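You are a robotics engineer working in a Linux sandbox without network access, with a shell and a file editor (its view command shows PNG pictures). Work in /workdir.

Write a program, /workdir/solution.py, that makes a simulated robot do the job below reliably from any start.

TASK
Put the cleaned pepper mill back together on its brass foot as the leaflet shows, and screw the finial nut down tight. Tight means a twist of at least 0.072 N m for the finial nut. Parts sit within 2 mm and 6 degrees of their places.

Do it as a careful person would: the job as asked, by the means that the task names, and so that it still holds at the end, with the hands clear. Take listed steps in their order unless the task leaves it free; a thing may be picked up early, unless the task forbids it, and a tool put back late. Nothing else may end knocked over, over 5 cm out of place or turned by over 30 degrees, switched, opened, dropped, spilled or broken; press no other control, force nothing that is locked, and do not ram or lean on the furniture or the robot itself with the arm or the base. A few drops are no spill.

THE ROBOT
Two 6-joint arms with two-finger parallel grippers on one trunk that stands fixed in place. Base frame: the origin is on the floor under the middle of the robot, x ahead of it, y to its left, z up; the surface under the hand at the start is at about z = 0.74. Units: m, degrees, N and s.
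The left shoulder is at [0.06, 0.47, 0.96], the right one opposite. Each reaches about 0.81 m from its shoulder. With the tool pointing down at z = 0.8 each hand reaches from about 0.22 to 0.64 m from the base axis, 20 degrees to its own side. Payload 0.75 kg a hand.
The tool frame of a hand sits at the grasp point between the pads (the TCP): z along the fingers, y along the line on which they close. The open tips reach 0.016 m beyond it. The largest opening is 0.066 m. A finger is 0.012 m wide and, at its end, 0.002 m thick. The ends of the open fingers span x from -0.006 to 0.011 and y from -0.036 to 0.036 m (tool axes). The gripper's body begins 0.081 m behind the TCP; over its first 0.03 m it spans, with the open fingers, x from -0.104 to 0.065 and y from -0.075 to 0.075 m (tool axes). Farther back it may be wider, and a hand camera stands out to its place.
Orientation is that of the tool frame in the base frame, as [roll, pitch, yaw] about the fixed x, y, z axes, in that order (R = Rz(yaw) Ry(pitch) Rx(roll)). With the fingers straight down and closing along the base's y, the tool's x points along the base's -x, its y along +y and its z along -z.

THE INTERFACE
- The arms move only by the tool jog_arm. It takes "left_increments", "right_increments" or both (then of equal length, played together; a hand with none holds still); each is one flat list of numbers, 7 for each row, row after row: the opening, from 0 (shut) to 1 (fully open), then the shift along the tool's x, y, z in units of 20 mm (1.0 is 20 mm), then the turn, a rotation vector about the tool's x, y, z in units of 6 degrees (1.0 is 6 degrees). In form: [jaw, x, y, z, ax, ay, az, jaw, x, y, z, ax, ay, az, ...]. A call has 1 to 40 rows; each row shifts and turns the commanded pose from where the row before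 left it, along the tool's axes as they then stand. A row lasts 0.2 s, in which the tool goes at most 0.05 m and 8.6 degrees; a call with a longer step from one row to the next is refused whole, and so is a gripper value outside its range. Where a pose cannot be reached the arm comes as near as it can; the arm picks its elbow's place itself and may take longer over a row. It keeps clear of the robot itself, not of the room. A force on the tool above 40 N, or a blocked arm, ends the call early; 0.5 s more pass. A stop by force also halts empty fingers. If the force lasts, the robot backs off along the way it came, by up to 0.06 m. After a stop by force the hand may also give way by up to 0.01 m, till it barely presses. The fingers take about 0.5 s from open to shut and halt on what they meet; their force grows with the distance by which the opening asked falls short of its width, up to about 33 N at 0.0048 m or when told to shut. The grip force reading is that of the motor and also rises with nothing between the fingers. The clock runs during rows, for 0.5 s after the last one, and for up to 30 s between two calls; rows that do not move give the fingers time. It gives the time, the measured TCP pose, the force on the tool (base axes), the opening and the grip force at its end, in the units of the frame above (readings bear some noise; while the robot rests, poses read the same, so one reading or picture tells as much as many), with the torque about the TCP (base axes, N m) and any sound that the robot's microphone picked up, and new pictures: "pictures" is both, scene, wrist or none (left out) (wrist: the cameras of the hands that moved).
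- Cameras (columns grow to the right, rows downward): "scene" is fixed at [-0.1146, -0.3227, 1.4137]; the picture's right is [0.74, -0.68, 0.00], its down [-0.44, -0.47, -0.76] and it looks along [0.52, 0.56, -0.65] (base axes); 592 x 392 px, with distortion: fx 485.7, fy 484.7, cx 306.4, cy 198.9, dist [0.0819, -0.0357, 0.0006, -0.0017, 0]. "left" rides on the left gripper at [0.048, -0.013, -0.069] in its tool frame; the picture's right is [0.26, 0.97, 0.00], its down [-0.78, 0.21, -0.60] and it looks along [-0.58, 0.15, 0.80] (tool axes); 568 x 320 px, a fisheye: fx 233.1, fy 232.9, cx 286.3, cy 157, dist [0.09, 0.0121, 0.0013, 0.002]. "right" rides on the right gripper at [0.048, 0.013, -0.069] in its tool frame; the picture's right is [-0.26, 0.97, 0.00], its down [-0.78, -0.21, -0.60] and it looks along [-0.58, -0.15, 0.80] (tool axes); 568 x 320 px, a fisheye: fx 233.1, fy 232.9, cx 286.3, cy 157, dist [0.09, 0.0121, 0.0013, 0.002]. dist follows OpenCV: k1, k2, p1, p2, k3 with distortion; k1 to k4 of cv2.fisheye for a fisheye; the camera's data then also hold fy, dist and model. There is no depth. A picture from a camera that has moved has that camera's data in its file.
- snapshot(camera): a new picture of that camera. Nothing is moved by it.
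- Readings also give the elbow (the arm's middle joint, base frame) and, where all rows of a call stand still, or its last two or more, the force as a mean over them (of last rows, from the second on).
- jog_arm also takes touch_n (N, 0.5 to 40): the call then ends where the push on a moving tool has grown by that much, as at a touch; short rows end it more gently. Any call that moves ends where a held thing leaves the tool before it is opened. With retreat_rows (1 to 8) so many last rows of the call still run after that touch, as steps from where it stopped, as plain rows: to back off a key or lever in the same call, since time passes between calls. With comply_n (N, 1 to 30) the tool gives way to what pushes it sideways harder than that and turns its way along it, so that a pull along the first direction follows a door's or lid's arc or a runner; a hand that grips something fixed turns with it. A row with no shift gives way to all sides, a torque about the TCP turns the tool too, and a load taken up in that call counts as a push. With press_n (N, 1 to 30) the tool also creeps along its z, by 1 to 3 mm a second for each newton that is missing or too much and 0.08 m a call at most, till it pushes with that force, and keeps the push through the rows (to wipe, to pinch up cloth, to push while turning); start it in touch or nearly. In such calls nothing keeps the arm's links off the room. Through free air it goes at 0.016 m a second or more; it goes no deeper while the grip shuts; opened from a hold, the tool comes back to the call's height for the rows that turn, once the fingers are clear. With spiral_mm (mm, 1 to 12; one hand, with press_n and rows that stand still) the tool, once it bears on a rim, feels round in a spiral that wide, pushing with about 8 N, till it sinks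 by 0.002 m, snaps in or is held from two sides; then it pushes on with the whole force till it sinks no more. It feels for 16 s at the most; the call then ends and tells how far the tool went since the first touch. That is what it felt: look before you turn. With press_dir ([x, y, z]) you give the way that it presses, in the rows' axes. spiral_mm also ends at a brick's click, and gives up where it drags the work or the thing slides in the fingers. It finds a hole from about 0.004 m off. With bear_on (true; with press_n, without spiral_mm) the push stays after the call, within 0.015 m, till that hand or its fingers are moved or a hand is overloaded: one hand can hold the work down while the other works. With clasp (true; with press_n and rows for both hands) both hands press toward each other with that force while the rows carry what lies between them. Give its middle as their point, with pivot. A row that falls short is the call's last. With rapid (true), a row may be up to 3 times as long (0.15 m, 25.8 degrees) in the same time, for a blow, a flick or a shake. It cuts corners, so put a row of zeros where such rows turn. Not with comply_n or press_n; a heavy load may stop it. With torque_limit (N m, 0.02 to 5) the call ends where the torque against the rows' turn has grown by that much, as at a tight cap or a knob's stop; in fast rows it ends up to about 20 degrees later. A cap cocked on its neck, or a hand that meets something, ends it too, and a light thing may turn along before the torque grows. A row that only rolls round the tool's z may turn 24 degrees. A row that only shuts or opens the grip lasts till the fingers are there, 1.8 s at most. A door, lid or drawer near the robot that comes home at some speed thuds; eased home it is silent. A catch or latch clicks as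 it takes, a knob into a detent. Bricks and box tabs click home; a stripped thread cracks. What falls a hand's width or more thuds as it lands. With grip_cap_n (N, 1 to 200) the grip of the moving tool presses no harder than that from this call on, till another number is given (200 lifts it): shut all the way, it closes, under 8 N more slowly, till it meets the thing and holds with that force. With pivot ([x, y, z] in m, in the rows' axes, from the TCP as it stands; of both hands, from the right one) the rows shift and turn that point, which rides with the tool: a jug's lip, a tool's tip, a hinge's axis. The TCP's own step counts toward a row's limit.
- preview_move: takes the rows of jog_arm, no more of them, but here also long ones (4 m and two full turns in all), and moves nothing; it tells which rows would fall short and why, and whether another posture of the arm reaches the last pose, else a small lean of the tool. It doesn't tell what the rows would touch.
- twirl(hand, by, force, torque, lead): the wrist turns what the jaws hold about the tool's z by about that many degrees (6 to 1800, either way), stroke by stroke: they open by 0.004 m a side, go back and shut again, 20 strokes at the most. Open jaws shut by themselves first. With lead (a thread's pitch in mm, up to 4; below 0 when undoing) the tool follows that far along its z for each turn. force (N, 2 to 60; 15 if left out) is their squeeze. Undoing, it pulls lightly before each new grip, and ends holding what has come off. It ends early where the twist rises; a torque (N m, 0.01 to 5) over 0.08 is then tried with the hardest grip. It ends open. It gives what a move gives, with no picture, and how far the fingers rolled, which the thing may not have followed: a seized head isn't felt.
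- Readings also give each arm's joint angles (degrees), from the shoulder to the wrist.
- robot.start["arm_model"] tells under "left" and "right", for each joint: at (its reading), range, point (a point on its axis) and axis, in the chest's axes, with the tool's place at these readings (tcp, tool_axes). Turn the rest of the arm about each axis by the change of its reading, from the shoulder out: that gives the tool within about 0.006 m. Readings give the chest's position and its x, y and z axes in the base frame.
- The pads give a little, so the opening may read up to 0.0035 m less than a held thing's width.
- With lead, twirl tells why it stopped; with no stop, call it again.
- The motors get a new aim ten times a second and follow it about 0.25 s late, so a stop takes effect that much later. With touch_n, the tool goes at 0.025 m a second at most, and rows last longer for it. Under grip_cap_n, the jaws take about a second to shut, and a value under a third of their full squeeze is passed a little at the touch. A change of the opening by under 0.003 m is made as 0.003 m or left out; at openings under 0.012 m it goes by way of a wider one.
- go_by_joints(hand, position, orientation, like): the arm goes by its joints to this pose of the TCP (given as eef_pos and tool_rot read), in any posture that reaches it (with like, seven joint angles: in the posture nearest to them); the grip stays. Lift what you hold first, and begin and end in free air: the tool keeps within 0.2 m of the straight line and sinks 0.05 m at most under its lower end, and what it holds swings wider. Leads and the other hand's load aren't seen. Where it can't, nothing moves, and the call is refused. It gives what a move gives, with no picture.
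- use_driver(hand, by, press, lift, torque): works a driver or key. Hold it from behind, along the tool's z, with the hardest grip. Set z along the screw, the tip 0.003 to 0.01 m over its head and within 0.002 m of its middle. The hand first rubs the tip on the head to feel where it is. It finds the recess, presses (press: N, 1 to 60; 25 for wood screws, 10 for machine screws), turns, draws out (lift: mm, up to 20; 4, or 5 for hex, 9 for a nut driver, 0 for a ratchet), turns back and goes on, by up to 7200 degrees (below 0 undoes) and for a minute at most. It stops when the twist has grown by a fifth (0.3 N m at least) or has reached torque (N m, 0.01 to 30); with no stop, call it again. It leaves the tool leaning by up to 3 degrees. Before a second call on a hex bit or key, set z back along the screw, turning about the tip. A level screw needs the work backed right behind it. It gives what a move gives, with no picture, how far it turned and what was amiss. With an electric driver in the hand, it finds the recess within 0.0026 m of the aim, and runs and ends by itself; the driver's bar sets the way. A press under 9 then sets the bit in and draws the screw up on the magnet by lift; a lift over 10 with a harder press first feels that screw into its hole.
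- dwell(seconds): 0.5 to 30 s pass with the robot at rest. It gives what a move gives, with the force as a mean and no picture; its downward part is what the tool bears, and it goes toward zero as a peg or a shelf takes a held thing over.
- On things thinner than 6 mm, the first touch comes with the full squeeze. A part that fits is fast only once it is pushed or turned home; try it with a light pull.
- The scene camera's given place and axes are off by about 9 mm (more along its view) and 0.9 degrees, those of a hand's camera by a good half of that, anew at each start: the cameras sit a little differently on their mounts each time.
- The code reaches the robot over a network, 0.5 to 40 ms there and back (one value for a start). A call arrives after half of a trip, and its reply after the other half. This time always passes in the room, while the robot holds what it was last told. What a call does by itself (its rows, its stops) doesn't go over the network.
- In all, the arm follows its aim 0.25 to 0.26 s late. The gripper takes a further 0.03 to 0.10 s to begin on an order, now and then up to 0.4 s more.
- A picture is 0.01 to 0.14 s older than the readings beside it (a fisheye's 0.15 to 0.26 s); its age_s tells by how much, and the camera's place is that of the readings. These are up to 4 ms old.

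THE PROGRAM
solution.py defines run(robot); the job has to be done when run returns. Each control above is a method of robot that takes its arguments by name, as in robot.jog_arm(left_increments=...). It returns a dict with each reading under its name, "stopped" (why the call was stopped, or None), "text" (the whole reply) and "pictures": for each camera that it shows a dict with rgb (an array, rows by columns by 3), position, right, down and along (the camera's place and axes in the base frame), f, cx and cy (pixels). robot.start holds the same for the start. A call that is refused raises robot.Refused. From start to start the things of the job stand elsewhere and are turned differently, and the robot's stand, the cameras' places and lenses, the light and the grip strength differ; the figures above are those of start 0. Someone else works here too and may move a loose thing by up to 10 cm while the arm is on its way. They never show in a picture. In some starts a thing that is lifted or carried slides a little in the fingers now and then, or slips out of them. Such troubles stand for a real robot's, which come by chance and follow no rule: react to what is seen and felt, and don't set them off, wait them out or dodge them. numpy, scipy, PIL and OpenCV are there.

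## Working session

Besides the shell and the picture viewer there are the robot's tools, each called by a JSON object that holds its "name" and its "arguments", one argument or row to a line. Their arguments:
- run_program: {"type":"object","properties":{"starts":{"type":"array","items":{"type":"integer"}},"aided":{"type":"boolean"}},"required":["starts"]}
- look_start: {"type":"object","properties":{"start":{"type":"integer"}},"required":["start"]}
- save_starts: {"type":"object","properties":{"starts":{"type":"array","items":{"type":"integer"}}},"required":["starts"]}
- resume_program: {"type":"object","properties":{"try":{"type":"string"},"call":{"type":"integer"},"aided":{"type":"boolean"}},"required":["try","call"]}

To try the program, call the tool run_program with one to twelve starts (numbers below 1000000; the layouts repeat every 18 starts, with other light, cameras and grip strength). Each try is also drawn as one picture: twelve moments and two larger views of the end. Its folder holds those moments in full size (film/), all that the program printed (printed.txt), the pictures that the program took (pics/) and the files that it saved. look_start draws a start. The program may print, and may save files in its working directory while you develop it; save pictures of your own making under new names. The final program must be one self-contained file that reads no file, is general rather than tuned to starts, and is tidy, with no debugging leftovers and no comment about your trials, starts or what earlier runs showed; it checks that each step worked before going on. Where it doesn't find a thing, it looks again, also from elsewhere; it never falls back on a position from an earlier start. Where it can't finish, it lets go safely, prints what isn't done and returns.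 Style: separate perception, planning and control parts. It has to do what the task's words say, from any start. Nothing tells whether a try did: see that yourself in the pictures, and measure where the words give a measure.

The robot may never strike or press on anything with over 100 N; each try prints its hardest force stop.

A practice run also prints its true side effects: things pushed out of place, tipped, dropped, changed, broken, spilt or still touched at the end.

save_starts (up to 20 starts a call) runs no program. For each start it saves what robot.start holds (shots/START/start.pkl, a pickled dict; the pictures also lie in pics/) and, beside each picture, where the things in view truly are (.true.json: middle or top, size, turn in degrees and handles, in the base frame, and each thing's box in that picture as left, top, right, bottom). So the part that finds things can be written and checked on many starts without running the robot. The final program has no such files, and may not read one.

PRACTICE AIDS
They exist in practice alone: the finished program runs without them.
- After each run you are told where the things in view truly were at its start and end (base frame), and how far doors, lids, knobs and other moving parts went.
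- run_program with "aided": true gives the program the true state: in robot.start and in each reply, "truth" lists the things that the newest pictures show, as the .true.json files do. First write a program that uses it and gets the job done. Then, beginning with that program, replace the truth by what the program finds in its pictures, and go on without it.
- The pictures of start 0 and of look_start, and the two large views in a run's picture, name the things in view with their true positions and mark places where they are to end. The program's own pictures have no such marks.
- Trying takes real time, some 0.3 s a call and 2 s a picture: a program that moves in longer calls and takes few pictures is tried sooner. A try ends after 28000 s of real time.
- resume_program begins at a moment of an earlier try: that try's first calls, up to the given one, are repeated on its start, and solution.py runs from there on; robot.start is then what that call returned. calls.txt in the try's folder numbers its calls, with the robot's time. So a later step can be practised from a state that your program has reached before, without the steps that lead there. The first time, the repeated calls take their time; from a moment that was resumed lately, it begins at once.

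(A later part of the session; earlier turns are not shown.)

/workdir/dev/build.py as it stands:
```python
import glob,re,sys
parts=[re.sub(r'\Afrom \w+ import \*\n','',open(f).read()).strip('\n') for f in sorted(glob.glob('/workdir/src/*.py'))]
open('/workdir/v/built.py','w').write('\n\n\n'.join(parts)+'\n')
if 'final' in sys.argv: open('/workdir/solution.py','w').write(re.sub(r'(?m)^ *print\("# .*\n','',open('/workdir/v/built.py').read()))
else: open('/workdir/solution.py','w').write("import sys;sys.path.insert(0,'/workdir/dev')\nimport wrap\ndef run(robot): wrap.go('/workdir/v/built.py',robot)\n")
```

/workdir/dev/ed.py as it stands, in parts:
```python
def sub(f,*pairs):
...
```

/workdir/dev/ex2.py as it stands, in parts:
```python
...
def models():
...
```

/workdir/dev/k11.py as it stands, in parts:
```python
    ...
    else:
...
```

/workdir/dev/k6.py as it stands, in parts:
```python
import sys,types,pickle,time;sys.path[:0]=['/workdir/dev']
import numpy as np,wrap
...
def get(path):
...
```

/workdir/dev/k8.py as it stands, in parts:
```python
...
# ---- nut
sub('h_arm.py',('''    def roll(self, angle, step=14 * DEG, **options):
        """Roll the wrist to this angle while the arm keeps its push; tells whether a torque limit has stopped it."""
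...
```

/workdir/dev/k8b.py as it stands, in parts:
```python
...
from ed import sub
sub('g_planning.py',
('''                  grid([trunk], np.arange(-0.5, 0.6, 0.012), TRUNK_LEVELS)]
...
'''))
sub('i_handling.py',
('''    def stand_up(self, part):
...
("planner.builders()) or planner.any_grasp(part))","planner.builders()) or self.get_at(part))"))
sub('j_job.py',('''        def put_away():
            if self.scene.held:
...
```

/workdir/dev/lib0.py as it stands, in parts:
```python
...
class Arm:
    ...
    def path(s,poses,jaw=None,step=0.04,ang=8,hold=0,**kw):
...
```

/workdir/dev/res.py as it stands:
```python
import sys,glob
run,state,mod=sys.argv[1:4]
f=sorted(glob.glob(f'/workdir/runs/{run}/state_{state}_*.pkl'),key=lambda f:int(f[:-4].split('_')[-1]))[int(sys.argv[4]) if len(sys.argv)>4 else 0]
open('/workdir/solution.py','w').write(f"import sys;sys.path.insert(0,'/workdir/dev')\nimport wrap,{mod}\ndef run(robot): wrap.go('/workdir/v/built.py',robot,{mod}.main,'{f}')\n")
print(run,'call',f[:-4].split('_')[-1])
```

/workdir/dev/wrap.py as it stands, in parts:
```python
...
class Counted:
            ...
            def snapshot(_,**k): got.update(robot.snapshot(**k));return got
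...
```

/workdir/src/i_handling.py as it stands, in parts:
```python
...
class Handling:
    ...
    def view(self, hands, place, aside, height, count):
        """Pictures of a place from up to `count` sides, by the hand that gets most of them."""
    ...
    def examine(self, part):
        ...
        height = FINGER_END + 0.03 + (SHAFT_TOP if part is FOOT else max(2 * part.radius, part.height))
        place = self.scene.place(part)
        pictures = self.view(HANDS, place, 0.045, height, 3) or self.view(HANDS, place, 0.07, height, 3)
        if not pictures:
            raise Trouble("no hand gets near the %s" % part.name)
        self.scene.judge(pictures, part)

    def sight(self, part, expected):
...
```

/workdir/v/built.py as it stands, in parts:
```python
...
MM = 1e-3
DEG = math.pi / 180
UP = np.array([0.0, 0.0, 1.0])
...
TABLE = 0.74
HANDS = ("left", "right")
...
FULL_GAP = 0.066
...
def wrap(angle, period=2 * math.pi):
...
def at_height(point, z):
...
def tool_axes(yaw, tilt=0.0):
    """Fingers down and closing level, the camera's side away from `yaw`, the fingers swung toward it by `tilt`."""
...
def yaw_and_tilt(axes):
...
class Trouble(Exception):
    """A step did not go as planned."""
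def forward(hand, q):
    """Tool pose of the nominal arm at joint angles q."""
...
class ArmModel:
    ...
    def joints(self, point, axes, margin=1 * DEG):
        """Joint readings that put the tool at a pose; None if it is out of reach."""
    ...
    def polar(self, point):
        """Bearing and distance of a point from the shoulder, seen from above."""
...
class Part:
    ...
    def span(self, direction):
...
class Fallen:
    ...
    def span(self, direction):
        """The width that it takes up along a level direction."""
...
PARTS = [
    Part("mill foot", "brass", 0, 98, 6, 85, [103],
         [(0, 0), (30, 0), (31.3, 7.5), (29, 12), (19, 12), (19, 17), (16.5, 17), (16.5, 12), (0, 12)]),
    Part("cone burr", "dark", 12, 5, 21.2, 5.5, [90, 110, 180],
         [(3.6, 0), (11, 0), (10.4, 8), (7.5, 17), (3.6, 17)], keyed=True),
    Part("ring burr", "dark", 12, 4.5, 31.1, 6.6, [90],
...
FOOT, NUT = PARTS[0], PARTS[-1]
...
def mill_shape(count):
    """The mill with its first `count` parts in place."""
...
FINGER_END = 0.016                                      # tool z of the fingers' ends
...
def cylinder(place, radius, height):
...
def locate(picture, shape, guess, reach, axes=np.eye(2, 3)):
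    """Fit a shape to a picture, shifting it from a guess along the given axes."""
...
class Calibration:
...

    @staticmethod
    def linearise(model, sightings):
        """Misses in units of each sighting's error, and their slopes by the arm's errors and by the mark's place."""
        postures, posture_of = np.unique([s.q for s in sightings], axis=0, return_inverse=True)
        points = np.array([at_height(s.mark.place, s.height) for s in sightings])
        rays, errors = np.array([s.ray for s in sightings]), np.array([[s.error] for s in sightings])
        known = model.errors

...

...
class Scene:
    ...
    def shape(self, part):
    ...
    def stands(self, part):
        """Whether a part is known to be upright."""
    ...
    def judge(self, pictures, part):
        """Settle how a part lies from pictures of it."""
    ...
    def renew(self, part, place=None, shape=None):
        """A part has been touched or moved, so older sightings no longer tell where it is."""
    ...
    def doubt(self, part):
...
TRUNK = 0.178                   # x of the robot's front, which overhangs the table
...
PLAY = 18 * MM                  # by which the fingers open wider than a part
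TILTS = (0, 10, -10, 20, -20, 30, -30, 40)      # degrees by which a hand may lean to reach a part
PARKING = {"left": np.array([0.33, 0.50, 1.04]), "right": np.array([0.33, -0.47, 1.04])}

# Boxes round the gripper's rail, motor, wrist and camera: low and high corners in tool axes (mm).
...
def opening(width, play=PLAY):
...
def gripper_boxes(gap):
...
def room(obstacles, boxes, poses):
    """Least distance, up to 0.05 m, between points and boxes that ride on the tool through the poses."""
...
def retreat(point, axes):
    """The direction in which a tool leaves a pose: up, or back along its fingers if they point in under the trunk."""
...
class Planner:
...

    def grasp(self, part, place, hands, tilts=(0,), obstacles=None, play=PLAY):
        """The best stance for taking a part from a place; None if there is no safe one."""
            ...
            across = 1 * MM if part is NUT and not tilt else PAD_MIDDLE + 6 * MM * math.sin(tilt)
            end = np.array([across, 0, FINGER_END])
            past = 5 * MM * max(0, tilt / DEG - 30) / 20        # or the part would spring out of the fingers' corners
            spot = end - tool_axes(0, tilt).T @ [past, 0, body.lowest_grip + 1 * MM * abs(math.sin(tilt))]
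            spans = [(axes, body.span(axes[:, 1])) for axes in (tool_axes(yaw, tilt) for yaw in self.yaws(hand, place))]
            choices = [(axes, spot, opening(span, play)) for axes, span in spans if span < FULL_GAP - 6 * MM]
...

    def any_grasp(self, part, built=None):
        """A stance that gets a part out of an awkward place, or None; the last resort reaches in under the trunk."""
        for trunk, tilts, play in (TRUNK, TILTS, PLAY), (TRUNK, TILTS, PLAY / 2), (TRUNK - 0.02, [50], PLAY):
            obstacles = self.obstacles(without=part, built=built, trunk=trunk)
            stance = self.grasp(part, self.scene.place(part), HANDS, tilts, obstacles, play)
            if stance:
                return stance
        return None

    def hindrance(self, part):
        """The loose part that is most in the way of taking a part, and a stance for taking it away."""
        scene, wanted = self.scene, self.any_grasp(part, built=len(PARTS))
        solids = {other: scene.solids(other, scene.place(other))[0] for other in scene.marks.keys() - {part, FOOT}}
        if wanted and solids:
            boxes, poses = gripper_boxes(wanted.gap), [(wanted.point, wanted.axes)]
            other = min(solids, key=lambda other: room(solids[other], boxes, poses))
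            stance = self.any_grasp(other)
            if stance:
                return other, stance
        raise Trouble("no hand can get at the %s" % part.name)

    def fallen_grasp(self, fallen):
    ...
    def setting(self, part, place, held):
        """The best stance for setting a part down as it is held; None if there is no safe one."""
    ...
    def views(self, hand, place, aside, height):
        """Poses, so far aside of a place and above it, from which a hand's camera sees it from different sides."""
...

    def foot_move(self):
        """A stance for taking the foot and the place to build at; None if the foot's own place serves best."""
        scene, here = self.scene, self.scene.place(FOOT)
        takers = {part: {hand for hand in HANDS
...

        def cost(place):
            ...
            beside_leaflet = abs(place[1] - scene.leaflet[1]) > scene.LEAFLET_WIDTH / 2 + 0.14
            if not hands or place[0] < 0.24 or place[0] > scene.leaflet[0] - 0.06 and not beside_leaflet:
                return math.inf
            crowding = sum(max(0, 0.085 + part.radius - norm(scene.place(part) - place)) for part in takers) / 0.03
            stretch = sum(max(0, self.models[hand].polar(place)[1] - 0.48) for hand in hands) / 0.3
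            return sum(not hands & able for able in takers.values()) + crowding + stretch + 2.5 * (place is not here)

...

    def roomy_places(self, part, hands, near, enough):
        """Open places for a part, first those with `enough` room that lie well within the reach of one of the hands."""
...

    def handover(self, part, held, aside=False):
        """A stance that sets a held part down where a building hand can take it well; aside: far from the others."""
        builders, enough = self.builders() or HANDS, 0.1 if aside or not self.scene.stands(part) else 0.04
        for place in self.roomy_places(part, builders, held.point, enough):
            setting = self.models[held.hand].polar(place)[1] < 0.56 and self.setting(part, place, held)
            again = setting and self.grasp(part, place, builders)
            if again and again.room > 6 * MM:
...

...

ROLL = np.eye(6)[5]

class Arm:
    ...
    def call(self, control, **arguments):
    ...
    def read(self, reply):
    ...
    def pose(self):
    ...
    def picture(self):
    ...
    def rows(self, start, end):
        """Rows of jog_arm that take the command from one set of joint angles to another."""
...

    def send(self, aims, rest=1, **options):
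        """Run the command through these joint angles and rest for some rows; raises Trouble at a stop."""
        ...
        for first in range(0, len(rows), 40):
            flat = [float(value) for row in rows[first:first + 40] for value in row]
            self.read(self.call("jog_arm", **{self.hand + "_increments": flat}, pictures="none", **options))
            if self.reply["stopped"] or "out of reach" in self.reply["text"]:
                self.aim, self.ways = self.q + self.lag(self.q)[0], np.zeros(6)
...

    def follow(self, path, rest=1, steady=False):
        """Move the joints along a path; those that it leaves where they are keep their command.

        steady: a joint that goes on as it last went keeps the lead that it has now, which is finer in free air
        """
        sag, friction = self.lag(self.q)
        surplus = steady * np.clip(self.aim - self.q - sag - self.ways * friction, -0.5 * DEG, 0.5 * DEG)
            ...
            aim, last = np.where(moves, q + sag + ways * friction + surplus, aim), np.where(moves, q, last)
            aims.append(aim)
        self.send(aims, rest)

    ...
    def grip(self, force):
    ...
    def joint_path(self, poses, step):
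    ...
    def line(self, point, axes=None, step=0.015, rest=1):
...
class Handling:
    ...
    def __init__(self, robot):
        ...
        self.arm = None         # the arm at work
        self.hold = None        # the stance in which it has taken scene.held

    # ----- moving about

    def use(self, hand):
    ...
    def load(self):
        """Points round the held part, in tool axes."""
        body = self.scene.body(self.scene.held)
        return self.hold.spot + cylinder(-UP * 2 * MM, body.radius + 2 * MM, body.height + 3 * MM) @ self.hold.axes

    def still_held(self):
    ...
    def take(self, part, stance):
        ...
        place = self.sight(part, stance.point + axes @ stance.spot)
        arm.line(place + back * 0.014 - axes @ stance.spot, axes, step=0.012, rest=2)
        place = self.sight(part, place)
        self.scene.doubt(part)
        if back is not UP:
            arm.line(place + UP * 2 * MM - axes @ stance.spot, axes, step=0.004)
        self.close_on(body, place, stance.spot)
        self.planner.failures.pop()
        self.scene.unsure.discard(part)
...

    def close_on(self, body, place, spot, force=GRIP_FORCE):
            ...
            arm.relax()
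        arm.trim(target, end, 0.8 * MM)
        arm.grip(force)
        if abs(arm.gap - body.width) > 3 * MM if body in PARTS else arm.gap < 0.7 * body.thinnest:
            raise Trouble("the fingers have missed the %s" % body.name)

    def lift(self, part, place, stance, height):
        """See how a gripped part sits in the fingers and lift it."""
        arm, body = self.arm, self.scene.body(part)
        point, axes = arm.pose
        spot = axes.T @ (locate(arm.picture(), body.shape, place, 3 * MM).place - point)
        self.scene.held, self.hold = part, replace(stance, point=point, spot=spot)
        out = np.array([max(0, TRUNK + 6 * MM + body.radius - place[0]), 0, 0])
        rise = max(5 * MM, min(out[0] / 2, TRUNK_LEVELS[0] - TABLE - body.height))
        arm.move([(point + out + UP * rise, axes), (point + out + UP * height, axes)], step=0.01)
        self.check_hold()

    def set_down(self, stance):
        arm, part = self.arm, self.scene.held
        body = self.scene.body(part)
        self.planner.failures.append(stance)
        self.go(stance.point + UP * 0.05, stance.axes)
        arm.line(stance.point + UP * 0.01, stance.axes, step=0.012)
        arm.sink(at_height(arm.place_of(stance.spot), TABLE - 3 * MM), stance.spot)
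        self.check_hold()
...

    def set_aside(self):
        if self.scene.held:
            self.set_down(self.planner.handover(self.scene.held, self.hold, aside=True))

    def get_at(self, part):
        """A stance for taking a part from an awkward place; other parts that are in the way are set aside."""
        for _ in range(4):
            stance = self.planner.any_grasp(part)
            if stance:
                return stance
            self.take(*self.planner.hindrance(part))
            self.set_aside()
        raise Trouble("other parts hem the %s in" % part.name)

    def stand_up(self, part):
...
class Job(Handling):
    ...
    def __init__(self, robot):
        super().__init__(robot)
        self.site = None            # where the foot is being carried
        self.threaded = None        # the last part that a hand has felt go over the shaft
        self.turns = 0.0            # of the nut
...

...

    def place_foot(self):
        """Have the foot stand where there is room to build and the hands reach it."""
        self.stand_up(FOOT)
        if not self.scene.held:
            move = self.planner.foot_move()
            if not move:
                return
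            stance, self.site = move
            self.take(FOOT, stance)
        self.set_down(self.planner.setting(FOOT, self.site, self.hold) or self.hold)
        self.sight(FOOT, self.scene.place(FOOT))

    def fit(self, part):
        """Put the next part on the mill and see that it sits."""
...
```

```bash
cd /workdir && cat dev/ed.py && cat > dev/m2.py <<'E'
import sys;sys.path.insert(0,'/workdir/dev')
from ed import sub
sub('g_planning.py',
('''TILTS = (0, 10, -10, 20, -20, 30, -30, 40)      # degrees by which a hand may lean to reach a part
''','''TILTS = (0, 10, -10, 20, -20, 30, -30, 40)      # degrees by which a hand may lean to reach a part
SLANT = 50 * DEG                # its lean when it reaches in under the trunk
'''),
('''            past = 5 * MM * max(0, tilt / DEG - 30) / 20        # or the part would spring out of the fingers' corners
            spot = end - tool_axes(0, tilt).T @ [past, 0, body.lowest_grip + 1 * MM * abs(math.sin(tilt))]
            spans''','''            spot = self.pinched(body, across, tilt)
            spans'''),
('''            end = np.array([across, 0, FINGER_END])
            spot = self.pinched''','''            spot = self.pinched'''),
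('''    def grasp(self, part, place, hands''','''    @staticmethod
    def pinched(body, across, tilt):
        """Where a body's underside is to be, in tool axes, for the fingers' ends to hold it at this tool x and tilt."""
        past = 5 * MM * max(0, tilt / DEG - 30) / 20        # or it would spring out of the fingers' corners
        return [across, 0, FINGER_END] - tool_axes(0, tilt).T @ [past, 0, body.lowest_grip + MM * abs(math.sin(tilt))]

    def grasp(self, part, place, hands'''),
('''    def any_grasp(self, part, built=None):
        """A stance that gets a part out of an awkward place, or None; the last resort reaches in under the trunk."""
        for trunk, tilts, play in (TRUNK, TILTS, PLAY), (TRUNK, TILTS, PLAY / 2), (TRUNK - 0.02, [50], PLAY):
            obstacles = self.obstacles(without=part, built=built, trunk=trunk)
            stance = self.grasp(part, self.scene.place(part), HANDS, tilts, obstacles, play)
            if stance:
                return stance
        return None

    def hindrance(self, part):
        """The loose part that is most in the way of taking a part, and a stance for taking it away."""
        scene, wanted = self.scene, self.any_grasp(part, built=len(PARTS))
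        solids = {other: scene.solids(other, scene.place(other))[0] for other in scene.marks.keys() - {part, FOOT}}
        if wanted and solids:
            boxes, poses = gripper_boxes(wanted.gap), [(wanted.point, wanted.axes)]
            other = min(solids, key=lambda other: room(solids[other], boxes, poses))
            stance = self.any_grasp(other)
            if stance:
                return other, stance
        raise Trouble("no hand can get at the %s" % part.name)
''','''    def slanted_grasp(self, part, obstacles):
        """A stance that reaches in under the trunk for a part, or None.

        The robot keeps the fingers off its front, and lets them in deepest when it reads them as square to it.
        """
        place, body, stances = self.scene.place(part), self.scene.body(part), []
        square, spot = tool_axes(math.pi, SLANT), self.pinched(body, 9 * MM, SLANT)
        for hand, model in self.models.items():
            q = model.joints(place - square @ spot, square)
            if q is not None and place[0] < TRUNK + 0.02 and body.span(square[:, 1]) < FULL_GAP - 6 * MM:
                axes = tool_axes(math.pi - forward(hand, q)[1][:, 1] @ [1, 0, -0.5], SLANT)
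                stances.append(self.stance(hand, place, [(axes, spot, opening(body.span(axes[:, 1])))], obstacles))
        return max((s for s in stances if s and s.room > 3 * MM), key=lambda s: s.merit, default=None)

    def any_grasp(self, part, **supposed):
        """A stance that gets a part out of an awkward place, or None; the mill may be supposed other than it is."""
        place, obstacles = self.scene.place(part), self.obstacles(part, **supposed)
        return (self.grasp(part, place, HANDS, TILTS, obstacles)
                or self.grasp(part, place, HANDS, TILTS, obstacles, PLAY / 2)
                or self.slanted_grasp(part, self.obstacles(part, trunk=TRUNK - 0.03, **supposed)))

    def hindrance(self, part):
        """The loose part that is most in the way of taking a part or, if their going wouldn't help, the foot."""
        scene, wanted = self.scene, self.any_grasp(part, built=len(PARTS))
        solids = {other: scene.solids(other, scene.place(other))[0] for other in scene.marks.keys() - {part, FOOT}}
        if wanted and solids:
            boxes, poses = gripper_boxes(wanted.gap), [(wanted.point, wanted.axes)]
            return min(solids, key=lambda other: room(solids[other], boxes, poses))
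        if mill_shape(scene.built).height < FOOT.grip[2] and self.any_grasp(part, built=len(PARTS), mill=UP * 2):
            return FOOT
        raise Trouble("no hand can get at the %s" % part.name)
'''),
('''    def foot_move(self):
        """A stance for taking the foot and the place to build at; None if the foot's own place serves best."""
''','''    def foot_move(self, clear_of=None):
        """A stance for taking the foot and the place to build at; None if the foot's own place serves best.

        clear_of: a part in front of which a wide lane is to stay free
        """
'''),
('''                return math.inf
            crowding''','''                return math.inf
            if clear_of and abs(place[1] - scene.place(clear_of)[1]) < 0.15:
                return math.inf
            crowding'''))
sub('h_arm.py',
('''    def send(self, aims, rest=1, **options):''','''    def increments(self, rows):
        return {self.hand + "_increments": [float(value) for row in rows for value in row]}

    def allows(self, aim):
        """Whether the robot, which keeps the arm off its own body, would let the command go on to these angles."""
        return "fall short" not in self.call("preview_move", **self.increments(self.rows(self.aim, aim)))["text"]

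    def send(self, aims, rest=1, **options):'''),
('''            flat = [float(value) for row in rows[first:first + 40] for value in row]
            self.read(self.call("jog_arm", **{self.hand + "_increments": flat}, pictures="none", **options))
''','''            self.read(self.call("jog_arm", **self.increments(rows[first:first + 40]), pictures="none", **options))
'''),
('''    def follow(self, path, rest=1, steady=False):''','''    def follow(self, path, rest=1, steady=False, guarded=False):'''),
('''finer in free air
''','''finer in free air
        guarded: go only as far as the robot allows
'''),
('''            aims.append(aim)
        self.send(aims, rest)''','''            aims.append(aim)
        self.send(list(itertools.takewhile(self.allows, aims)) if guarded else aims, rest)'''))
sub('j_job.py',
('''        self.site = None            # where the foot is being carried
''',''),
('''    def place_foot(self):
        """Have the foot stand where there is room to build and the hands reach it."""
        self.stand_up(FOOT)
        if not self.scene.held:
            move = self.planner.foot_move()
            if not move:
                return
            stance, self.site = move
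            self.take(FOOT, stance)
        self.set_down(self.planner.setting(FOOT, self.site, self.hold) or self.hold)
        self.sight(FOOT, self.scene.place(FOOT))

''',''))
sub('i_handling.py',
('''taken scene.held

''','''taken scene.held
        self.site = None        # where the foot is being carried

'''),
('''        body = self.scene.body(self.scene.held)
        return self.hold.spot + cylinder(-UP * 2 * MM, body.radius + 2 * MM, body.height + 3 * MM) @ self.hold.axes
''','''        shape = self.scene.shape(self.scene.held)
        return self.hold.spot + cylinder(-UP * 2 * MM, shape.radius + 2 * MM, shape.height + 3 * MM) @ self.hold.axes
'''),
('''        arm.line(place + back * 0.014 - axes @ stance.spot, axes, step=0.012, rest=2)
        place = self.sight(part, place)
        self.scene.doubt(part)
        if back is not UP:
            arm.line(place + UP * 2 * MM - axes @ stance.spot, axes, step=0.004)
        self.close_on(body, place, stance.spot)
''','''        arm.line(place + back * (0.014 if back is UP else 0.025) - axes @ stance.spot, axes, step=0.012, rest=2)
        place = self.sight(part, place)
        self.scene.doubt(part)
        if back is UP:
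            self.close_on(body, place, stance.spot)
        else:
            self.reach_in(body, place, stance)
'''),
('''        arm.trim(target, end, 0.8 * MM)
        arm.grip(force)
        if abs(arm.gap - body.width) > 3 * MM if body in PARTS else arm.gap < 0.7 * body.thinnest:
            raise Trouble("the fingers have missed the %s" % body.name)
''','''        arm.trim(target, end, 0.8 * MM)
        self.pinch(body, force)

    def reach_in(self, body, place, stance):
        """Bring the slanted fingers as far round a part under the trunk as the robot allows, and grip it."""
        arm = self.arm
        goal = place - stance.axes @ stance.spot
        arm.follow(arm.joint_path([(goal + UP * 3 * MM, stance.axes)], 2 * MM), guarded=True)
        print("# in", (arm.pose[0] - goal) / MM)
        for _ in range(4):
            if arm.pose[0][2] > goal[2] + 1 * MM:
                arm.follow(arm.joint_path([(at_height(arm.pose[0], goal[2]), stance.axes)], 2 * MM), steady=True)
                print("# down", (arm.pose[0] - goal) / MM)
        swing = arm.model.polar(goal)[0] - arm.model.polar(arm.pose[0])[0]
        arm.follow(np.linspace(arm.q, arm.q - swing * WAIST, 9)[1:], guarded=True)
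        print("# swung", (arm.pose[0] - goal) / MM)
        self.pinch(body, self.GRIP_FORCE)

    def pinch(self, body, force):
        self.arm.grip(force)
        if abs(self.arm.gap - body.width) > 3 * MM if body in PARTS else self.arm.gap < 0.7 * body.thinnest:
            raise Trouble("the fingers have missed the %s" % body.name)
'''),
('''(locate(arm.picture(), body.shape, place, 3 * MM).place - point)''','''(locate(arm.picture(), self.scene.shape(part), place, 3 * MM).place - point)'''),
('''    def get_at(self, part):
        """A stance for taking a part from an awkward place; other parts that are in the way are set aside."""
        for _ in range(4):
            stance = self.planner.any_grasp(part)
            if stance:
                return stance
            self.take(*self.planner.hindrance(part))
            self.set_aside()
        raise Trouble("other parts hem the %s in" % part.name)
''','''    def place_foot(self, clear_of=None):
        """Have the foot stand where there is room to build and the hands reach it."""
        self.stand_up(FOOT)
        if not self.scene.held:
            move = self.planner.foot_move(clear_of)
            if not move:
                return
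            stance, self.site = move
            self.take(FOOT, stance)
        self.set_down(self.planner.setting(FOOT, self.site, self.hold) or self.hold)
        self.sight(FOOT, self.scene.place(FOOT))

    def get_at(self, part):
        """A stance for taking a part from an awkward place; what is in the way is set aside."""
        for _ in range(5):
            stance = self.planner.any_grasp(part)
            if stance:
                return stance
            other = self.planner.hindrance(part)
            if other is FOOT:
                self.place_foot(clear_of=part)
            elif stance := self.planner.any_grasp(other):
                self.take(other, stance)
                self.set_aside()
            else:
                break
        raise Trouble("other parts hem the %s in" % part.name)
'''))
sub('h_arm.py',('ROLL = np.eye(6)[5]','WAIST, ROLL = np.eye(6)[[0, 5]]'))
E
python dev/m2.py && python dev/build.py && cat > dev/m3.py <<'E'
import numpy as np,wrap
def main(G,robot):
    globals().update({k:v for k,v in G.items() if k not in('main','print','__name__','wrap')})
    robot.n=191
    robot.start=dict(robot.start,pictures={h:robot.snapshot(camera=h)['pictures'][h] for h in HANDS})
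    job=Job(robot);search=job.search;job.search=lambda p:True
    job.survey();del job.search
    sc=job.scene;sc.built=3
    for p in PARTS[1:3]: sc.marks.pop(p,None)
    for p,m in sc.marks.items(): print(p.name,m.place*1e3)
    job.threaded=PARTS[2];job.TRIES=3
    job.insist(job.fit,PARTS[3]);print('spring fitted');job.park()
E
cat > solution.py <<'E'
import sys;sys.path.insert(0,'/workdir/dev')
import wrap,m3
def run(robot): wrap.go('/workdir/v/built.py',robot,m3.main)
E
cat dev/k6.py | head -20; python - <<'E'
import sys;sys.path.insert(0,'/workdir/dev')
from k6 import *
import glob,time
G,job=get(glob.glob('/workdir/runs/061_start65/state_fit1_*')[0]);globals().update({k:v for k,v in G.items() if k!='__name__'})
sc,pl=job.scene,job.planner;cone=PARTS[1]
def show(s): return '%s %s room %.1f gap %.0f %s'%(s.hand,np.degrees(yaw_and_tilt(s.axes)).round(),s.room*1e3,s.gap*1e3,retreat(s.point,s.axes).round(1))
print({p.name:(m.place[:2]*1e3).round() for p,m in sc.marks.items()})
for y in (0.217,0.03,-0.15,0.33):
  for x in (0.2,0.19,0.185,0.175,0.165,0.15):
    keep=dict(sc.marks);sc.renew(cone,np.array([x,y,TABLE]));t=time.time();print(x,y,end=' ')
    try:
        for _ in range(5):
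            s=pl.any_grasp(cone)
            if s: print(show(s),'->',pl.handover(cone,s).point[:2],end=' ');break
            o=pl.hindrance(cone)
            if o is FOOT: so,site=pl.foot_move(cone);sc.renew(FOOT,site)
            else:
                so=pl.any_grasp(o);del sc.marks[o];h=pl.handover(o,so,True);sc.renew(o,h.point+h.axes@h.spot)
            print('[move',o.name,(sc.place(o)[:2]*1e3).round(),']',end=' ')
    except Trouble as e: print(e,end=' ')
    print('%.1fs'%(time.time()-t));sc.marks=keep
E
```

```text
def sub(f,*pairs):
    s=open('/workdir/src/'+f).read()
    for a,b in pairs:
        assert s.count(a)==1,(f,a,s.count(a))
        s=s.replace(a,b)
    open('/workdir/src/'+f,'w').write(s)
import sys,types,pickle,time;sys.path[:0]=['/workdir/dev']
import numpy as np,wrap
np.set_printoptions(precision=3,suppress=True,linewidth=200)
def get(path):
    m=types.ModuleType('prog');sys.modules['prog']=m;G=m.__dict__
    exec(compile(open('/workdir/v/built.py').read(),'prog.py','exec'),G)
    return G,wrap.load(G,None,path)
if __name__=='__main__':
    import glob
    G,job=get(glob.glob('/workdir/runs/061_start65/state_fit1_*')[0]);globals().update({k:v for k,v in G.items() if k!='__name__'})
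    sc,pl=job.scene,job.planner;cone=PARTS[1]
    print({p.name:m.place[:2] for p,m in sc.marks.items()})
    sc.renew(cone,np.array([0.178,0.217,TABLE]));place=sc.place(cone)
    for label,obst in (('all',pl.obstacles(without=cone)),('slab',grid([TRUNK], np.arange(-0.5, 0.6, 0.012), [0.772, 0.804, 0.836]))):
      for hand in HANDS:
        for tilt in np.array([0,10,-10,20,-20,30,-30,40,-40,50,-50])*DEG:
            across = PAD_MIDDLE + 6 * MM * math.sin(tilt);end = np.array([across, 0, FINGER_END])
            spot = end - tool_axes(0, tilt).T @ UP * (cone.lowest_grip + 1 * MM * abs(math.sin(tilt)))
            out=[]
            for yaw in pl.yaws(hand,place):
{'shaft guide': array([331., 164.]), 'brass band': array([ 293., -147.]), 'finial nut': array([424., 311.]), 'ring burr': array([270.,  95.]), 'tall barrel': array([243., 323.]), 'cone burr': array([229., 172.]), 'mill head': array([331., 286.]), 'mill foot': array([286.,  14.]), 'spring': array([412., 134.]), 'short barrel': array([390., -63.]), 'drive plate': array([215., 246.])}
0.2 0.217 [move drive plate [370. 440.] ] left [179.  30.] room 7.9 gap 39 [0. 0. 1.] -> [0.232 0.22 ] 1.1s
0.19 0.217 [move drive plate [370. 440.] ] left [177.  40.] room 2.9 gap 30 [ 0.6 -0.   0.8] -> [0.232 0.219] 1.4s
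0.185 0.217 [move drive plate [370. 440.] ] left [-175.   50.] room 5.6 gap 39 [0.8 0.1 0.6] -> [0.231 0.219] 1.3s
0.175 0.217 [move drive plate [370. 440.] ] left [-175.   50.] room 5.3 gap 39 [0.8 0.1 0.6] -> [0.231 0.219] 1.2s
0.165 0.217 left [-175.   50.] room 4.6 gap 39 [0.8 0.1 0.6] -> [0.231 0.161] 0.4s
0.15 0.217 no hand can get at the cone burr 0.7s
0.2 0.03 [move mill foot [340. 400.] ] right [179.  30.] room 8.2 gap 39 [0. 0. 1.] -> [0.232 0.039] 4.5s
0.19 0.03 [move mill foot [340. 400.] ] right [-180.   40.] room 3.8 gap 39 [0.6 0.  0.8] -> [0.231 0.039] 4.3s
0.185 0.03 [move mill foot [340. 400.] ] left [-176.   50.] room 8.5 gap 39 [0.8 0.1 0.6] -> [0.231 0.041] 4.5s
0.175 0.03 [move mill foot [340. 400.] ] left [-176.   50.] room 8.5 gap 39 [0.8 0.1 0.6] -> [0.231 0.041] 4.4s
0.165 0.03 [move mill foot [340. 400.] ] right [178.  50.] room 8.2 gap 39 [ 0.8 -0.   0.6] -> [0.231 0.039] 4.2s
0.15 0.03 no hand can get at the cone burr 2.8s
0.2 -0.15 right [-174.   40.] room 7.8 gap 39 [0.6 0.1 0.8] -> [ 0.231 -0.101] 0.5s
0.19 -0.15 right [173.  40.] room 1.8 gap 30 [ 0.6 -0.1  0.8] -> [ 0.231 -0.201] 0.6s
0.185 -0.15 [move brass band [ 310. -180.] ] right [178.  50.] room 7.2 gap 39 [ 0.8 -0.   0.6] -> [ 0.231 -0.161] 1.5s
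0.175 -0.15 [move brass band [ 290. -160.] ] [move brass band [ 290. -160.] ] [move brass band [ 290. -160.] ] [move brass band [ 290. -160.] ] [move brass band [ 290. -160.] ] 4.9s
0.165 -0.15 right [178.  50.] room 8.0 gap 39 [ 0.8 -0.   0.6] -> [ 0.231 -0.201] 0.6s
0.15 -0.15 no hand can get at the cone burr 1.1s
0.2 0.33 [move tall barrel [370. 440.] ] left [-180.   30.] room 8.4 gap 39 [0. 0. 1.] -> [0.272 0.199] 0.8s
0.19 0.33 [move tall barrel [370. 440.] ] left [178.  40.] room 3.0 gap 39 [ 0.6 -0.   0.8] -> [0.272 0.2  ] 0.7s
0.185 0.33 no hand can get at the cone burr 0.6s
0.175 0.33 no hand can get at the cone burr 0.7s
0.165 0.33 no hand can get at the cone burr 0.7s
0.15 0.33 no hand can get at the cone burr 0.6s
```

```bash
cd /workdir && cat > dev/m4.py <<'E'
import sys;sys.path.insert(0,'/workdir/dev')
from ed import sub
sub('g_planning.py',
('''    def foot_move(self, clear_of=None):
        """A stance for taking the foot and the place to build at; None if the foot's own place serves best.

        clear_of: a part in front of which a wide lane is to stay free
        """
''','''    def in_lane(self, place, part):
        """Whether a place is in the lane that a leaning hand may need to get at a part, if there is such a part."""
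        return part is not None and abs(place[1] - self.scene.place(part)[1]) < 0.15

    def foot_move(self, clear_of=None):
        """A stance for taking the foot and the place to build at; None if the foot's own place serves best."""
'''),
('''            if not hands or place[0] < 0.24 or place[0] > scene.leaflet[0] - 0.06 and not beside_leaflet:
                return math.inf
            if clear_of and abs(place[1] - scene.place(clear_of)[1]) < 0.15:
                return math.inf
''','''            cramped = place[0] < 0.24 or place[0] > scene.leaflet[0] - 0.06 and not beside_leaflet
            if not hands or cramped or self.in_lane(place, clear_of):
                return math.inf
'''),
('''    def handover(self, part, held, aside=False):
        """A stance that sets a held part down where a building hand can take it well; aside: far from the others."""
        builders, enough = self.builders() or HANDS, 0.1 if aside or not self.scene.stands(part) else 0.04
        for place in self.roomy_places(part, builders, held.point, enough):
            setting = self.models[held.hand].polar(place)[1] < 0.56 and self.setting(part, place, held)
''','''    def handover(self, part, held, clear_of=None):
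        """A stance that sets a held part down where a building hand can take it well."""
        builders = self.builders() or HANDS
        for place in self.roomy_places(part, builders, held.point, 0.04 if self.scene.stands(part) else 0.1):
            usable = self.models[held.hand].polar(place)[1] < 0.56 and not self.in_lane(place, clear_of)
            setting = usable and self.setting(part, place, held)
'''))
sub('i_handling.py',
('''    def set_aside(self):
        if self.scene.held:
            self.set_down(self.planner.handover(self.scene.held, self.hold, aside=True))
''','''    def set_aside(self, clear_of=None):
        if self.scene.held:
            self.set_down(self.planner.handover(self.scene.held, self.hold, clear_of))
'''),
('''                self.take(other, stance)
                self.set_aside()
''','''                self.take(other, stance)
                self.set_aside(clear_of=part)
'''))
E
python dev/m4.py && python dev/build.py && cat > solution.py <<'E'
import sys;sys.path.insert(0,'/workdir/dev')
import wrap,m3
def run(robot): wrap.go('/workdir/v/built.py',robot,m3.main)
E
```

```text
(no output)
```

{"name": "resume_program", "arguments": {
  "try": "069_start70",
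  "call": 191,
  "aided": true
}}

```text
start 70: the program ran to its end; ended at 413 s after 110 calls; force stops 0; side effects: none; picture: runs/072_start70/film.png
truly, at the start (base frame, m): mill foot middle [0.296, 0.292, 0.807], turned 155.0 degrees; cone burr middle [0.219, 0.223, 0.749], turned 89.0 degrees; ring burr middle [0.344, 0.15, 0.747], turned -90.0 degrees; spring middle [0.217, 0.06, 0.748], turned 144.0 degrees; shaft guide middle [0.221, -0.033, 0.744], turned 74.0 degrees; tall barrel middle [0.279, 0.133, 0.764], turned 100.0 degrees; brass band middle [0.301, -0.163, 0.746], turned 91.0 degrees; short barrel middle [0.395, -0.102, 0.754], turned 176.0 degrees; drive plate middle [0.388, -0.256, 0.746], turned -105.0 degrees; mill head middle [0.423, 0.224, 0.756], turned 178.0 degrees; finial nut middle [0.431, 0.042, 0.75], turned 151.0 degrees; pepper mill leaflet middle [0.574, 0.04, 0.873], turned -90.0 degrees
truly, at the end (base frame, m): mill foot middle [0.319, 0.01, 0.807], turned 118.0 degrees; cone burr middle [0.319, 0.011, 0.76], turned -153.0 degrees; ring burr middle [0.319, 0.01, 0.759], turned -162.0 degrees; spring middle [0.174, 0.027, 0.748], turned 150.0 degrees; shaft guide middle [0.221, -0.033, 0.744], turned 74.0 degrees; tall barrel middle [0.279, 0.133, 0.764], turned 100.0 degrees; brass band middle [0.301, -0.163, 0.746], turned 91.0 degrees; short barrel middle [0.395, -0.102, 0.754], turned 176.0 degrees; drive plate middle [0.388, -0.256, 0.746], turned -105.0 degrees; mill head middle [0.423, 0.224, 0.756], turned 178.0 degrees; finial nut middle [0.431, 0.042, 0.75], turned 151.0 degrees; blue napkin middle [0.3, -0.511, 0.759], its own corners [[0.216, -0.513, 0.75], [0.294, -0.619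, 0.742], [0.342, -0.412, 0.76], [0.27, -0.393, 0.743]], 21% lying open; pepper mill leaflet middle [0.574, 0.04, 0.873], turned -90.0 degrees
brass band [ 301.9 -164.2  740. ]
finial nut [430.6  41.6 740. ]
shaft guide [221.8 -33.7 740. ]
mill foot [318.4   9.4 740. ]
tall barrel [280.1 132.9 740. ]
mill head [423.  222.9 740. ]
drive plate [ 389.2 -258.1  740. ]
short barrel [ 395.8 -102.6  740. ]
403 Trying again, since no hand gets near the spring.
409 Trying again, since no hand gets near the spring.
ENDED Trouble('no hand gets near the spring') [('fetch', 1838), ('stand_up', 1824), ('g', 59), ('examine', 1684)]
calls 301
```

```bash
cd /workdir && ls runs/072_start70/*.pkl; cat runs/072_start70/trace.txt; python - <<'E'
import sys;sys.path.insert(0,'/workdir/dev')
from k6 import *
import glob,time
G,job=get(sorted(glob.glob('/workdir/runs/072_start70/state_fit3_*'))[-1]);globals().update({k:v for k,v in G.items() if k!='__name__'})
sc,pl=job.scene,job.planner;sp=PARTS[3]
print(sc.place(sp),sc.unsure and [p.name for p in sc.unsure],sc.fallen)
for aside,h in ((0.045,0.061),(0.07,0.061),(0.045,0.11),(0.07,0.11),(0.09,0.11),(0.07,0.13),(0.07,0.15),(0.1,0.15)):
    print(aside,h,{hand:[round(np.degrees(yaw_and_tilt(a)[0])) for p,a in pl.views(hand,sc.place(sp),aside,h)] for hand in HANDS})
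E
```

```text
runs/072_start70/log.pkl
runs/072_start70/state_fit3_239.pkl
runs/072_start70/state_fit3_296.pkl
runs/072_start70/state_fit3_301.pkl
runs/072_start70/state_recover3_291.pkl
runs/072_start70/state_recover3_296.pkl
403 # examine spring
403 Trying again, since no hand gets near the spring.
409 # examine spring
409 Trying again, since no hand gets near the spring.
413 # examine spring
[0.174 0.024 0.74 ] ['spring'] {<prog.Part object at 0x7fbae23d6650>: <prog.Fallen object at 0x7fbae1b8d2b0>}
0.045 0.061 {'left': [], 'right': []}
0.07 0.061 {'left': [], 'right': []}
0.045 0.11 {'left': [174], 'right': [-173]}
0.07 0.11 {'left': [174], 'right': [-173]}
0.09 0.11 {'left': [174], 'right': [-173, 132]}
0.07 0.13 {'left': [-76, 34, 174, -21, -131, 84, 124], 'right': [77, -173, -33, 132, 22, -123, -83]}
0.07 0.15 {'left': [-76, 34, 174, -21, -131, 84, 124], 'right': [77, -173, -33, 132, 22]}
0.1 0.15 {'left': [-76, 34, 174, -21, -131, 84, 124], 'right': [77, -173, -33, 132, 22]}
```

```bash
cd /workdir && python - <<'E'
import sys;sys.path.insert(0,'/workdir/dev')
from ed import sub
sub('i_handling.py',('''        place = self.scene.place(part)
        pictures = self.view(HANDS, place, 0.045, height, 3) or self.view(HANDS, place, 0.07, height, 3)
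        if not pictures:
            raise Trouble("no hand gets near the %s" % part.name)
        self.scene.judge(pictures, part)
''','''        for aside, higher in (0.045, 0), (0.07, 0), (0.09, 0.05), (0.07, 0.08):
            pictures = self.view(HANDS, self.scene.place(part), aside, height + higher, 3)
            if pictures:
                return self.scene.judge(pictures, part)
        raise Trouble("no hand gets near the %s" % part.name)
'''))
E
cat > dev/m5.py <<'E'
def main(G,job):
    P=G['PARTS'];job.TRIES=3
    job.insist(job.fit,P[3]);print('spring fitted');job.park()
E
python dev/build.py; python dev/res.py 072_start70 recover3 m5; tail -3 runs/072_start70/calls.txt
```

```text
072_start70 call 291
299 412.1 s jog_arm
300 412.8 s go_by_joints
301 412.9 s snapshot
```

{"name": "resume_program", "arguments": {
  "try": "072_start70",
  "call": 291,
  "aided": true
}}

```text
start 70: the program ran to its end; ended at 485 s after 65 calls; force stops 0; side effects: pm spring is still touched; picture: runs/073_start70/film.png
truly, at the start (base frame, m): mill foot middle [0.296, 0.292, 0.807], turned 155.0 degrees; cone burr middle [0.219, 0.223, 0.749], turned 89.0 degrees; ring burr middle [0.344, 0.15, 0.747], turned -90.0 degrees; spring middle [0.217, 0.06, 0.748], turned 144.0 degrees; shaft guide middle [0.221, -0.033, 0.744], turned 74.0 degrees; tall barrel middle [0.279, 0.133, 0.764], turned 100.0 degrees; brass band middle [0.301, -0.163, 0.746], turned 91.0 degrees; short barrel middle [0.395, -0.102, 0.754], turned 176.0 degrees; drive plate middle [0.388, -0.256, 0.746], turned -105.0 degrees; mill head middle [0.423, 0.224, 0.756], turned 178.0 degrees; finial nut middle [0.431, 0.042, 0.75], turned 151.0 degrees; pepper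 mill leaflet middle [0.574, 0.04, 0.873], turned -90.0 degrees
truly, at the end (base frame, m): mill foot middle [0.237, 0.242, 0.807], turned 127.0 degrees; cone burr middle [0.237, 0.243, 0.76], turned -143.0 degrees; ring burr middle [0.237, 0.242, 0.759], turned -152.0 degrees; spring middle [0.194, 0.019, 0.952], turned 160.0 degrees; shaft guide middle [0.221, -0.033, 0.744], turned 74.0 degrees; tall barrel middle [0.279, 0.133, 0.764], turned 100.0 degrees; brass band middle [0.301, -0.163, 0.746], turned 91.0 degrees; short barrel middle [0.395, -0.102, 0.754], turned 176.0 degrees; drive plate middle [0.388, -0.256, 0.746], turned -105.0 degrees; mill head middle [0.423, 0.224, 0.756], turned 178.0 degrees; finial nut middle [0.431, 0.042, 0.75], turned 151.0 degrees; blue napkin middle [0.3, -0.511, 0.759], its own corners [[0.216, -0.513, 0.75], [0.294, -0.619, 0.742], [0.342, -0.412, 0.76], [0.27, -0.393, 0.743]], 21% lying open; pepper mill leaflet middle [0.574, 0.04, 0.873], turned -90.0 degrees
466 Trying again, since there is no room for the spring.
477 Trying again, since there is no room for the spring.
ENDED Trouble('there is no room for the spring') [('fit', 1922), ('fetch', 1838), ('stand_up', 1831), ('handover', 1306)]
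calls 356
```

```bash
cd /workdir && cat runs/073_start70/trace.txt; ls runs/073_start70/*.pkl; sed -i 's/cone burr/spring/g; s/PARTS\[1\]/PARTS[3]/' dev/k11.py; python dev/k11.py 073_start70 400 | cut -c1-200 | tail -48
```

```text
403 # examine spring
414 # take mill foot left yaw -61 tilt 0 room 50 at [32.  1.]
432 # set_down left yaw -52 tilt 0 room 21 at [24. 24.]
444 # take spring left yaw -178 tilt 50 room 6 at [18.  3.]
456 # in [10.2  0.1  7.4]
458 # down [12.5 -3.7  4.3]
459 # down [12.  -2.4 -2.6]
462 # swung [ 4.8 -4.8 -2.3]
466 Trying again, since there is no room for the spring.
477 Trying again, since there is no room for the spring.
runs/073_start70/log.pkl
runs/073_start70/state_fit3_291.pkl
runs/073_start70/state_fit3_352.pkl
runs/073_start70/state_fit3_356.pkl
runs/073_start70/state_place_foot3_299.pkl
runs/073_start70/state_recover3_348.pkl
runs/073_start70/state_recover3_352.pkl
405 292 fit/fetch/stand_up/examine/view  tip [273.89  16.77 944.87] [174.74   0.08] gap 66.0 [-5.5, 14.7, -3.6]
408 294 fit/fetch/stand_up/examine/view  tip [273.04  17.35 832.05] [174.87   0.09] gap 66.0 [2.8, -4.1, 3.1]
   pic tch/stand_up/examine/view/look [176.25  25.63 740.  ] [0.174, 0.027, 0.748] {'spring': (1.5707963267948966, 0.7853981633974483)}
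412 296 fit/fetch/stand_up/examine/view  tip [239.83  99.97 944.76] [-130.74   -0.12] gap 66.0 [4.9, -11.9, 1.1]
414 298 fit/fetch/stand_up/examine/view  tip [240.98 100.3  835.1 ] [-130.03    0.01] gap 66.0 [0.1, -2.2, 4.9]
   pic tch/stand_up/examine/view/look [176.25  25.63 740.  ] [0.174, 0.027, 0.748] {'spring': (1.5707963267948966, 0.7853981633974483)}
421 300 /stand_up/get_at/place_foot/take tip [317.73  13.81 942.42] [-60.51  -0.33] gap 31.8 [-9.7, 15.9, -4.6]
424 302 /stand_up/get_at/place_foot/take tip [316.53  14.62 887.74] [-60.35   0.16] gap 31.8 [0.6, -2.7, 4.4]
   pic _at/place_foot/take/sight/look [176.08  25.29 740.  ] [0.174, 0.027, 0.748] {'spring': (1.5707963267948966, 1.0995574287564276)}
425 304 d_up/get_at/place_foot/take/line tip [318.04  13.26 850.46] [-60.43  -0.02] gap 31.8 [-0.3, -1.1, 2.3]
   pic _at/place_foot/take/sight/look [176.08  25.29 740.  ] [0.174, 0.027, 0.748] {'spring': (1.5707963267948966, 1.0995574287564276)}
427 306 at/place_foot/take/close_on/sink tip [317.24  14.13 840.5 ] [-60.59  -0.36] gap 31.8 [0.4, -2.8, 3.5]
428 307 at/place_foot/take/close_on/sink tip [318.16  14.05 837.02] [-60.59  -0.45] gap 31.8 [-0.4, -1.6, 3.9]
430 308 ce_foot/take/close_on/pinch/grip tip [318.24  14.65 834.5 ] [-60.67  -0.35] gap 5.7 [-0.9, 1.9, 3.2]
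   pic up/get_at/place_foot/take/lift [176.08  25.29 740.  ] [0.174, 0.027, 0.748] {'spring': (1.5707963267948966, 1.0995574287564276)}
432 310 d_up/get_at/place_foot/take/lift tip [318.36  16.63 878.35] [-60.65  -1.25] gap 5.7 [-0.1, -1.3, -10.1]
435 311 nd_up/get_at/place_foot/set_down tip [236.56 244.64 941.77] [-51.9   -0.51] gap 5.7 [5.4, -8.5, -2.1]
437 313 nd_up/get_at/place_foot/set_down tip [235.4  244.1  883.88] [-51.64  -0.42] gap 5.7 [1.0, -0.9, 1.0]
438 314 /get_at/place_foot/set_down/line tip [235.69 245.57 842.26] [-52.07  -0.41] gap 5.7 [2.4, -2.0, -1.0]
440 315 /get_at/place_foot/set_down/sink tip [235.65 246.28 832.39] [-52.22  -0.11] gap 5.7 [-2.8, 5.2, 7.8]
441 316 place_foot/set_down/let_go/relax tip [235.74 246.41 832.4 ] [-52.33  -0.2 ] gap 5.7 [0.0, 2.2, -0.7]
442 317 /place_foot/set_down/let_go/open tip [235.98 246.41 832.38] [-52.32  -0.1 ] gap 31.8 [0.9, 1.1, -0.8]
444 318 /get_at/place_foot/set_down/line tip [236.48 246.07 881.64] [-52.13  -0.4 ] gap 31.8 [-0.2, 0.0, -7.0]
   pic et_at/place_foot/set_down/look [176.08  25.29 740.  ] None {'spring': (1.5707963267948966, 1.0995574287564276)}
   pic p/get_at/place_foot/sight/look [176.08  25.29 740.  ] None {'spring': (1.5707963267948966, 1.0995574287564276)}
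450 321 fit/fetch/stand_up/take          tip [210.32  26.7  941.72] [-177.46   49.47] gap 37.8 [-9.8, 14.1, -1.4]
453 323 fit/fetch/stand_up/take          tip [209.46  27.51 773.84] [-177.63   49.64] gap 37.8 [-7.3, 11.3, 3.6]
   pic fetch/stand_up/take/sight/look [176.08  25.29 740.  ] [0.174, 0.027, 0.748] {'spring': (1.5707963267948966, 1.0995574287564276)}
454 325 fit/fetch/stand_up/take/line     tip [194.09  23.22 757.75] [-177.83   49.44] gap 37.8 [2.5, -1.9, 3.0]
   pic fetch/stand_up/take/sight/look [176.08  25.29 740.  ] [0.174, 0.027, 0.748] {'spring': (1.5707963267948966, 1.0995574287564276)}
456 334 fit/fetch/stand_up/take/reach_in tip [186.23  23.46 750.41] [-177.77   49.54] gap 37.8 [2.0, -2.8, 1.8]
458 335 fit/fetch/stand_up/take/reach_in tip [188.74  19.33 747.29] [-177.46   49.09] gap 37.8 [-3.3, 3.9, 3.5]
459 336 fit/fetch/stand_up/take/reach_in tip [187.87  20.91 740.5 ] [-177.12   50.14] gap 37.8 [-7.7, 11.2, 5.4]
462 345 fit/fetch/stand_up/take/reach_in tip [180.69  18.59 740.79] [-178.05   50.34] gap 37.8 [-5.1, 8.4, 3.4]
464 346 tand_up/take/reach_in/pinch/grip tip [179.74  17.96 741.6 ] [-178.21   50.43] gap 12.6 [-2.3, 5.3, 3.8]
   pic fit/fetch/stand_up/take/lift None [0.173, 0.018, 0.748] {'spring': (1.5707963267948966, 1.0995574287564276)}
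466 348 fit/fetch/stand_up/take/lift     tip [195.83  19.16 790.24] [-178.18   50.18] gap 12.6 [7.7, -13.7, -6.1]
472 349 recover/relax                    tip [197.09  20.64 790.39] [-178.3    49.87] gap 12.6 [0.1, -1.0, -1.0]
476 350 recover                          tip [200.17  21.47 942.48] [-178.44   49.47] gap 12.6 [-1.0, 0.0, -6.6]
   pic recover/look None [0.194, 0.02, 0.951] {'spring': (1.5707963267948966, 1.0995574287564276)}
484 353 recover/relax                    tip [200.72  20.46 945.48] [-178.28   49.19] gap 12.6 [-0.9, 1.1, -0.4]
484 354 recover                          tip [200.72  20.46 945.58] [-178.28   49.19] gap 12.6 [-1.5, 1.3, 0.0]
   pic recover/look None [0.194, 0.019, 0.952] {'spring': (1.5707963267948966, 1.0995574287564276)}
```

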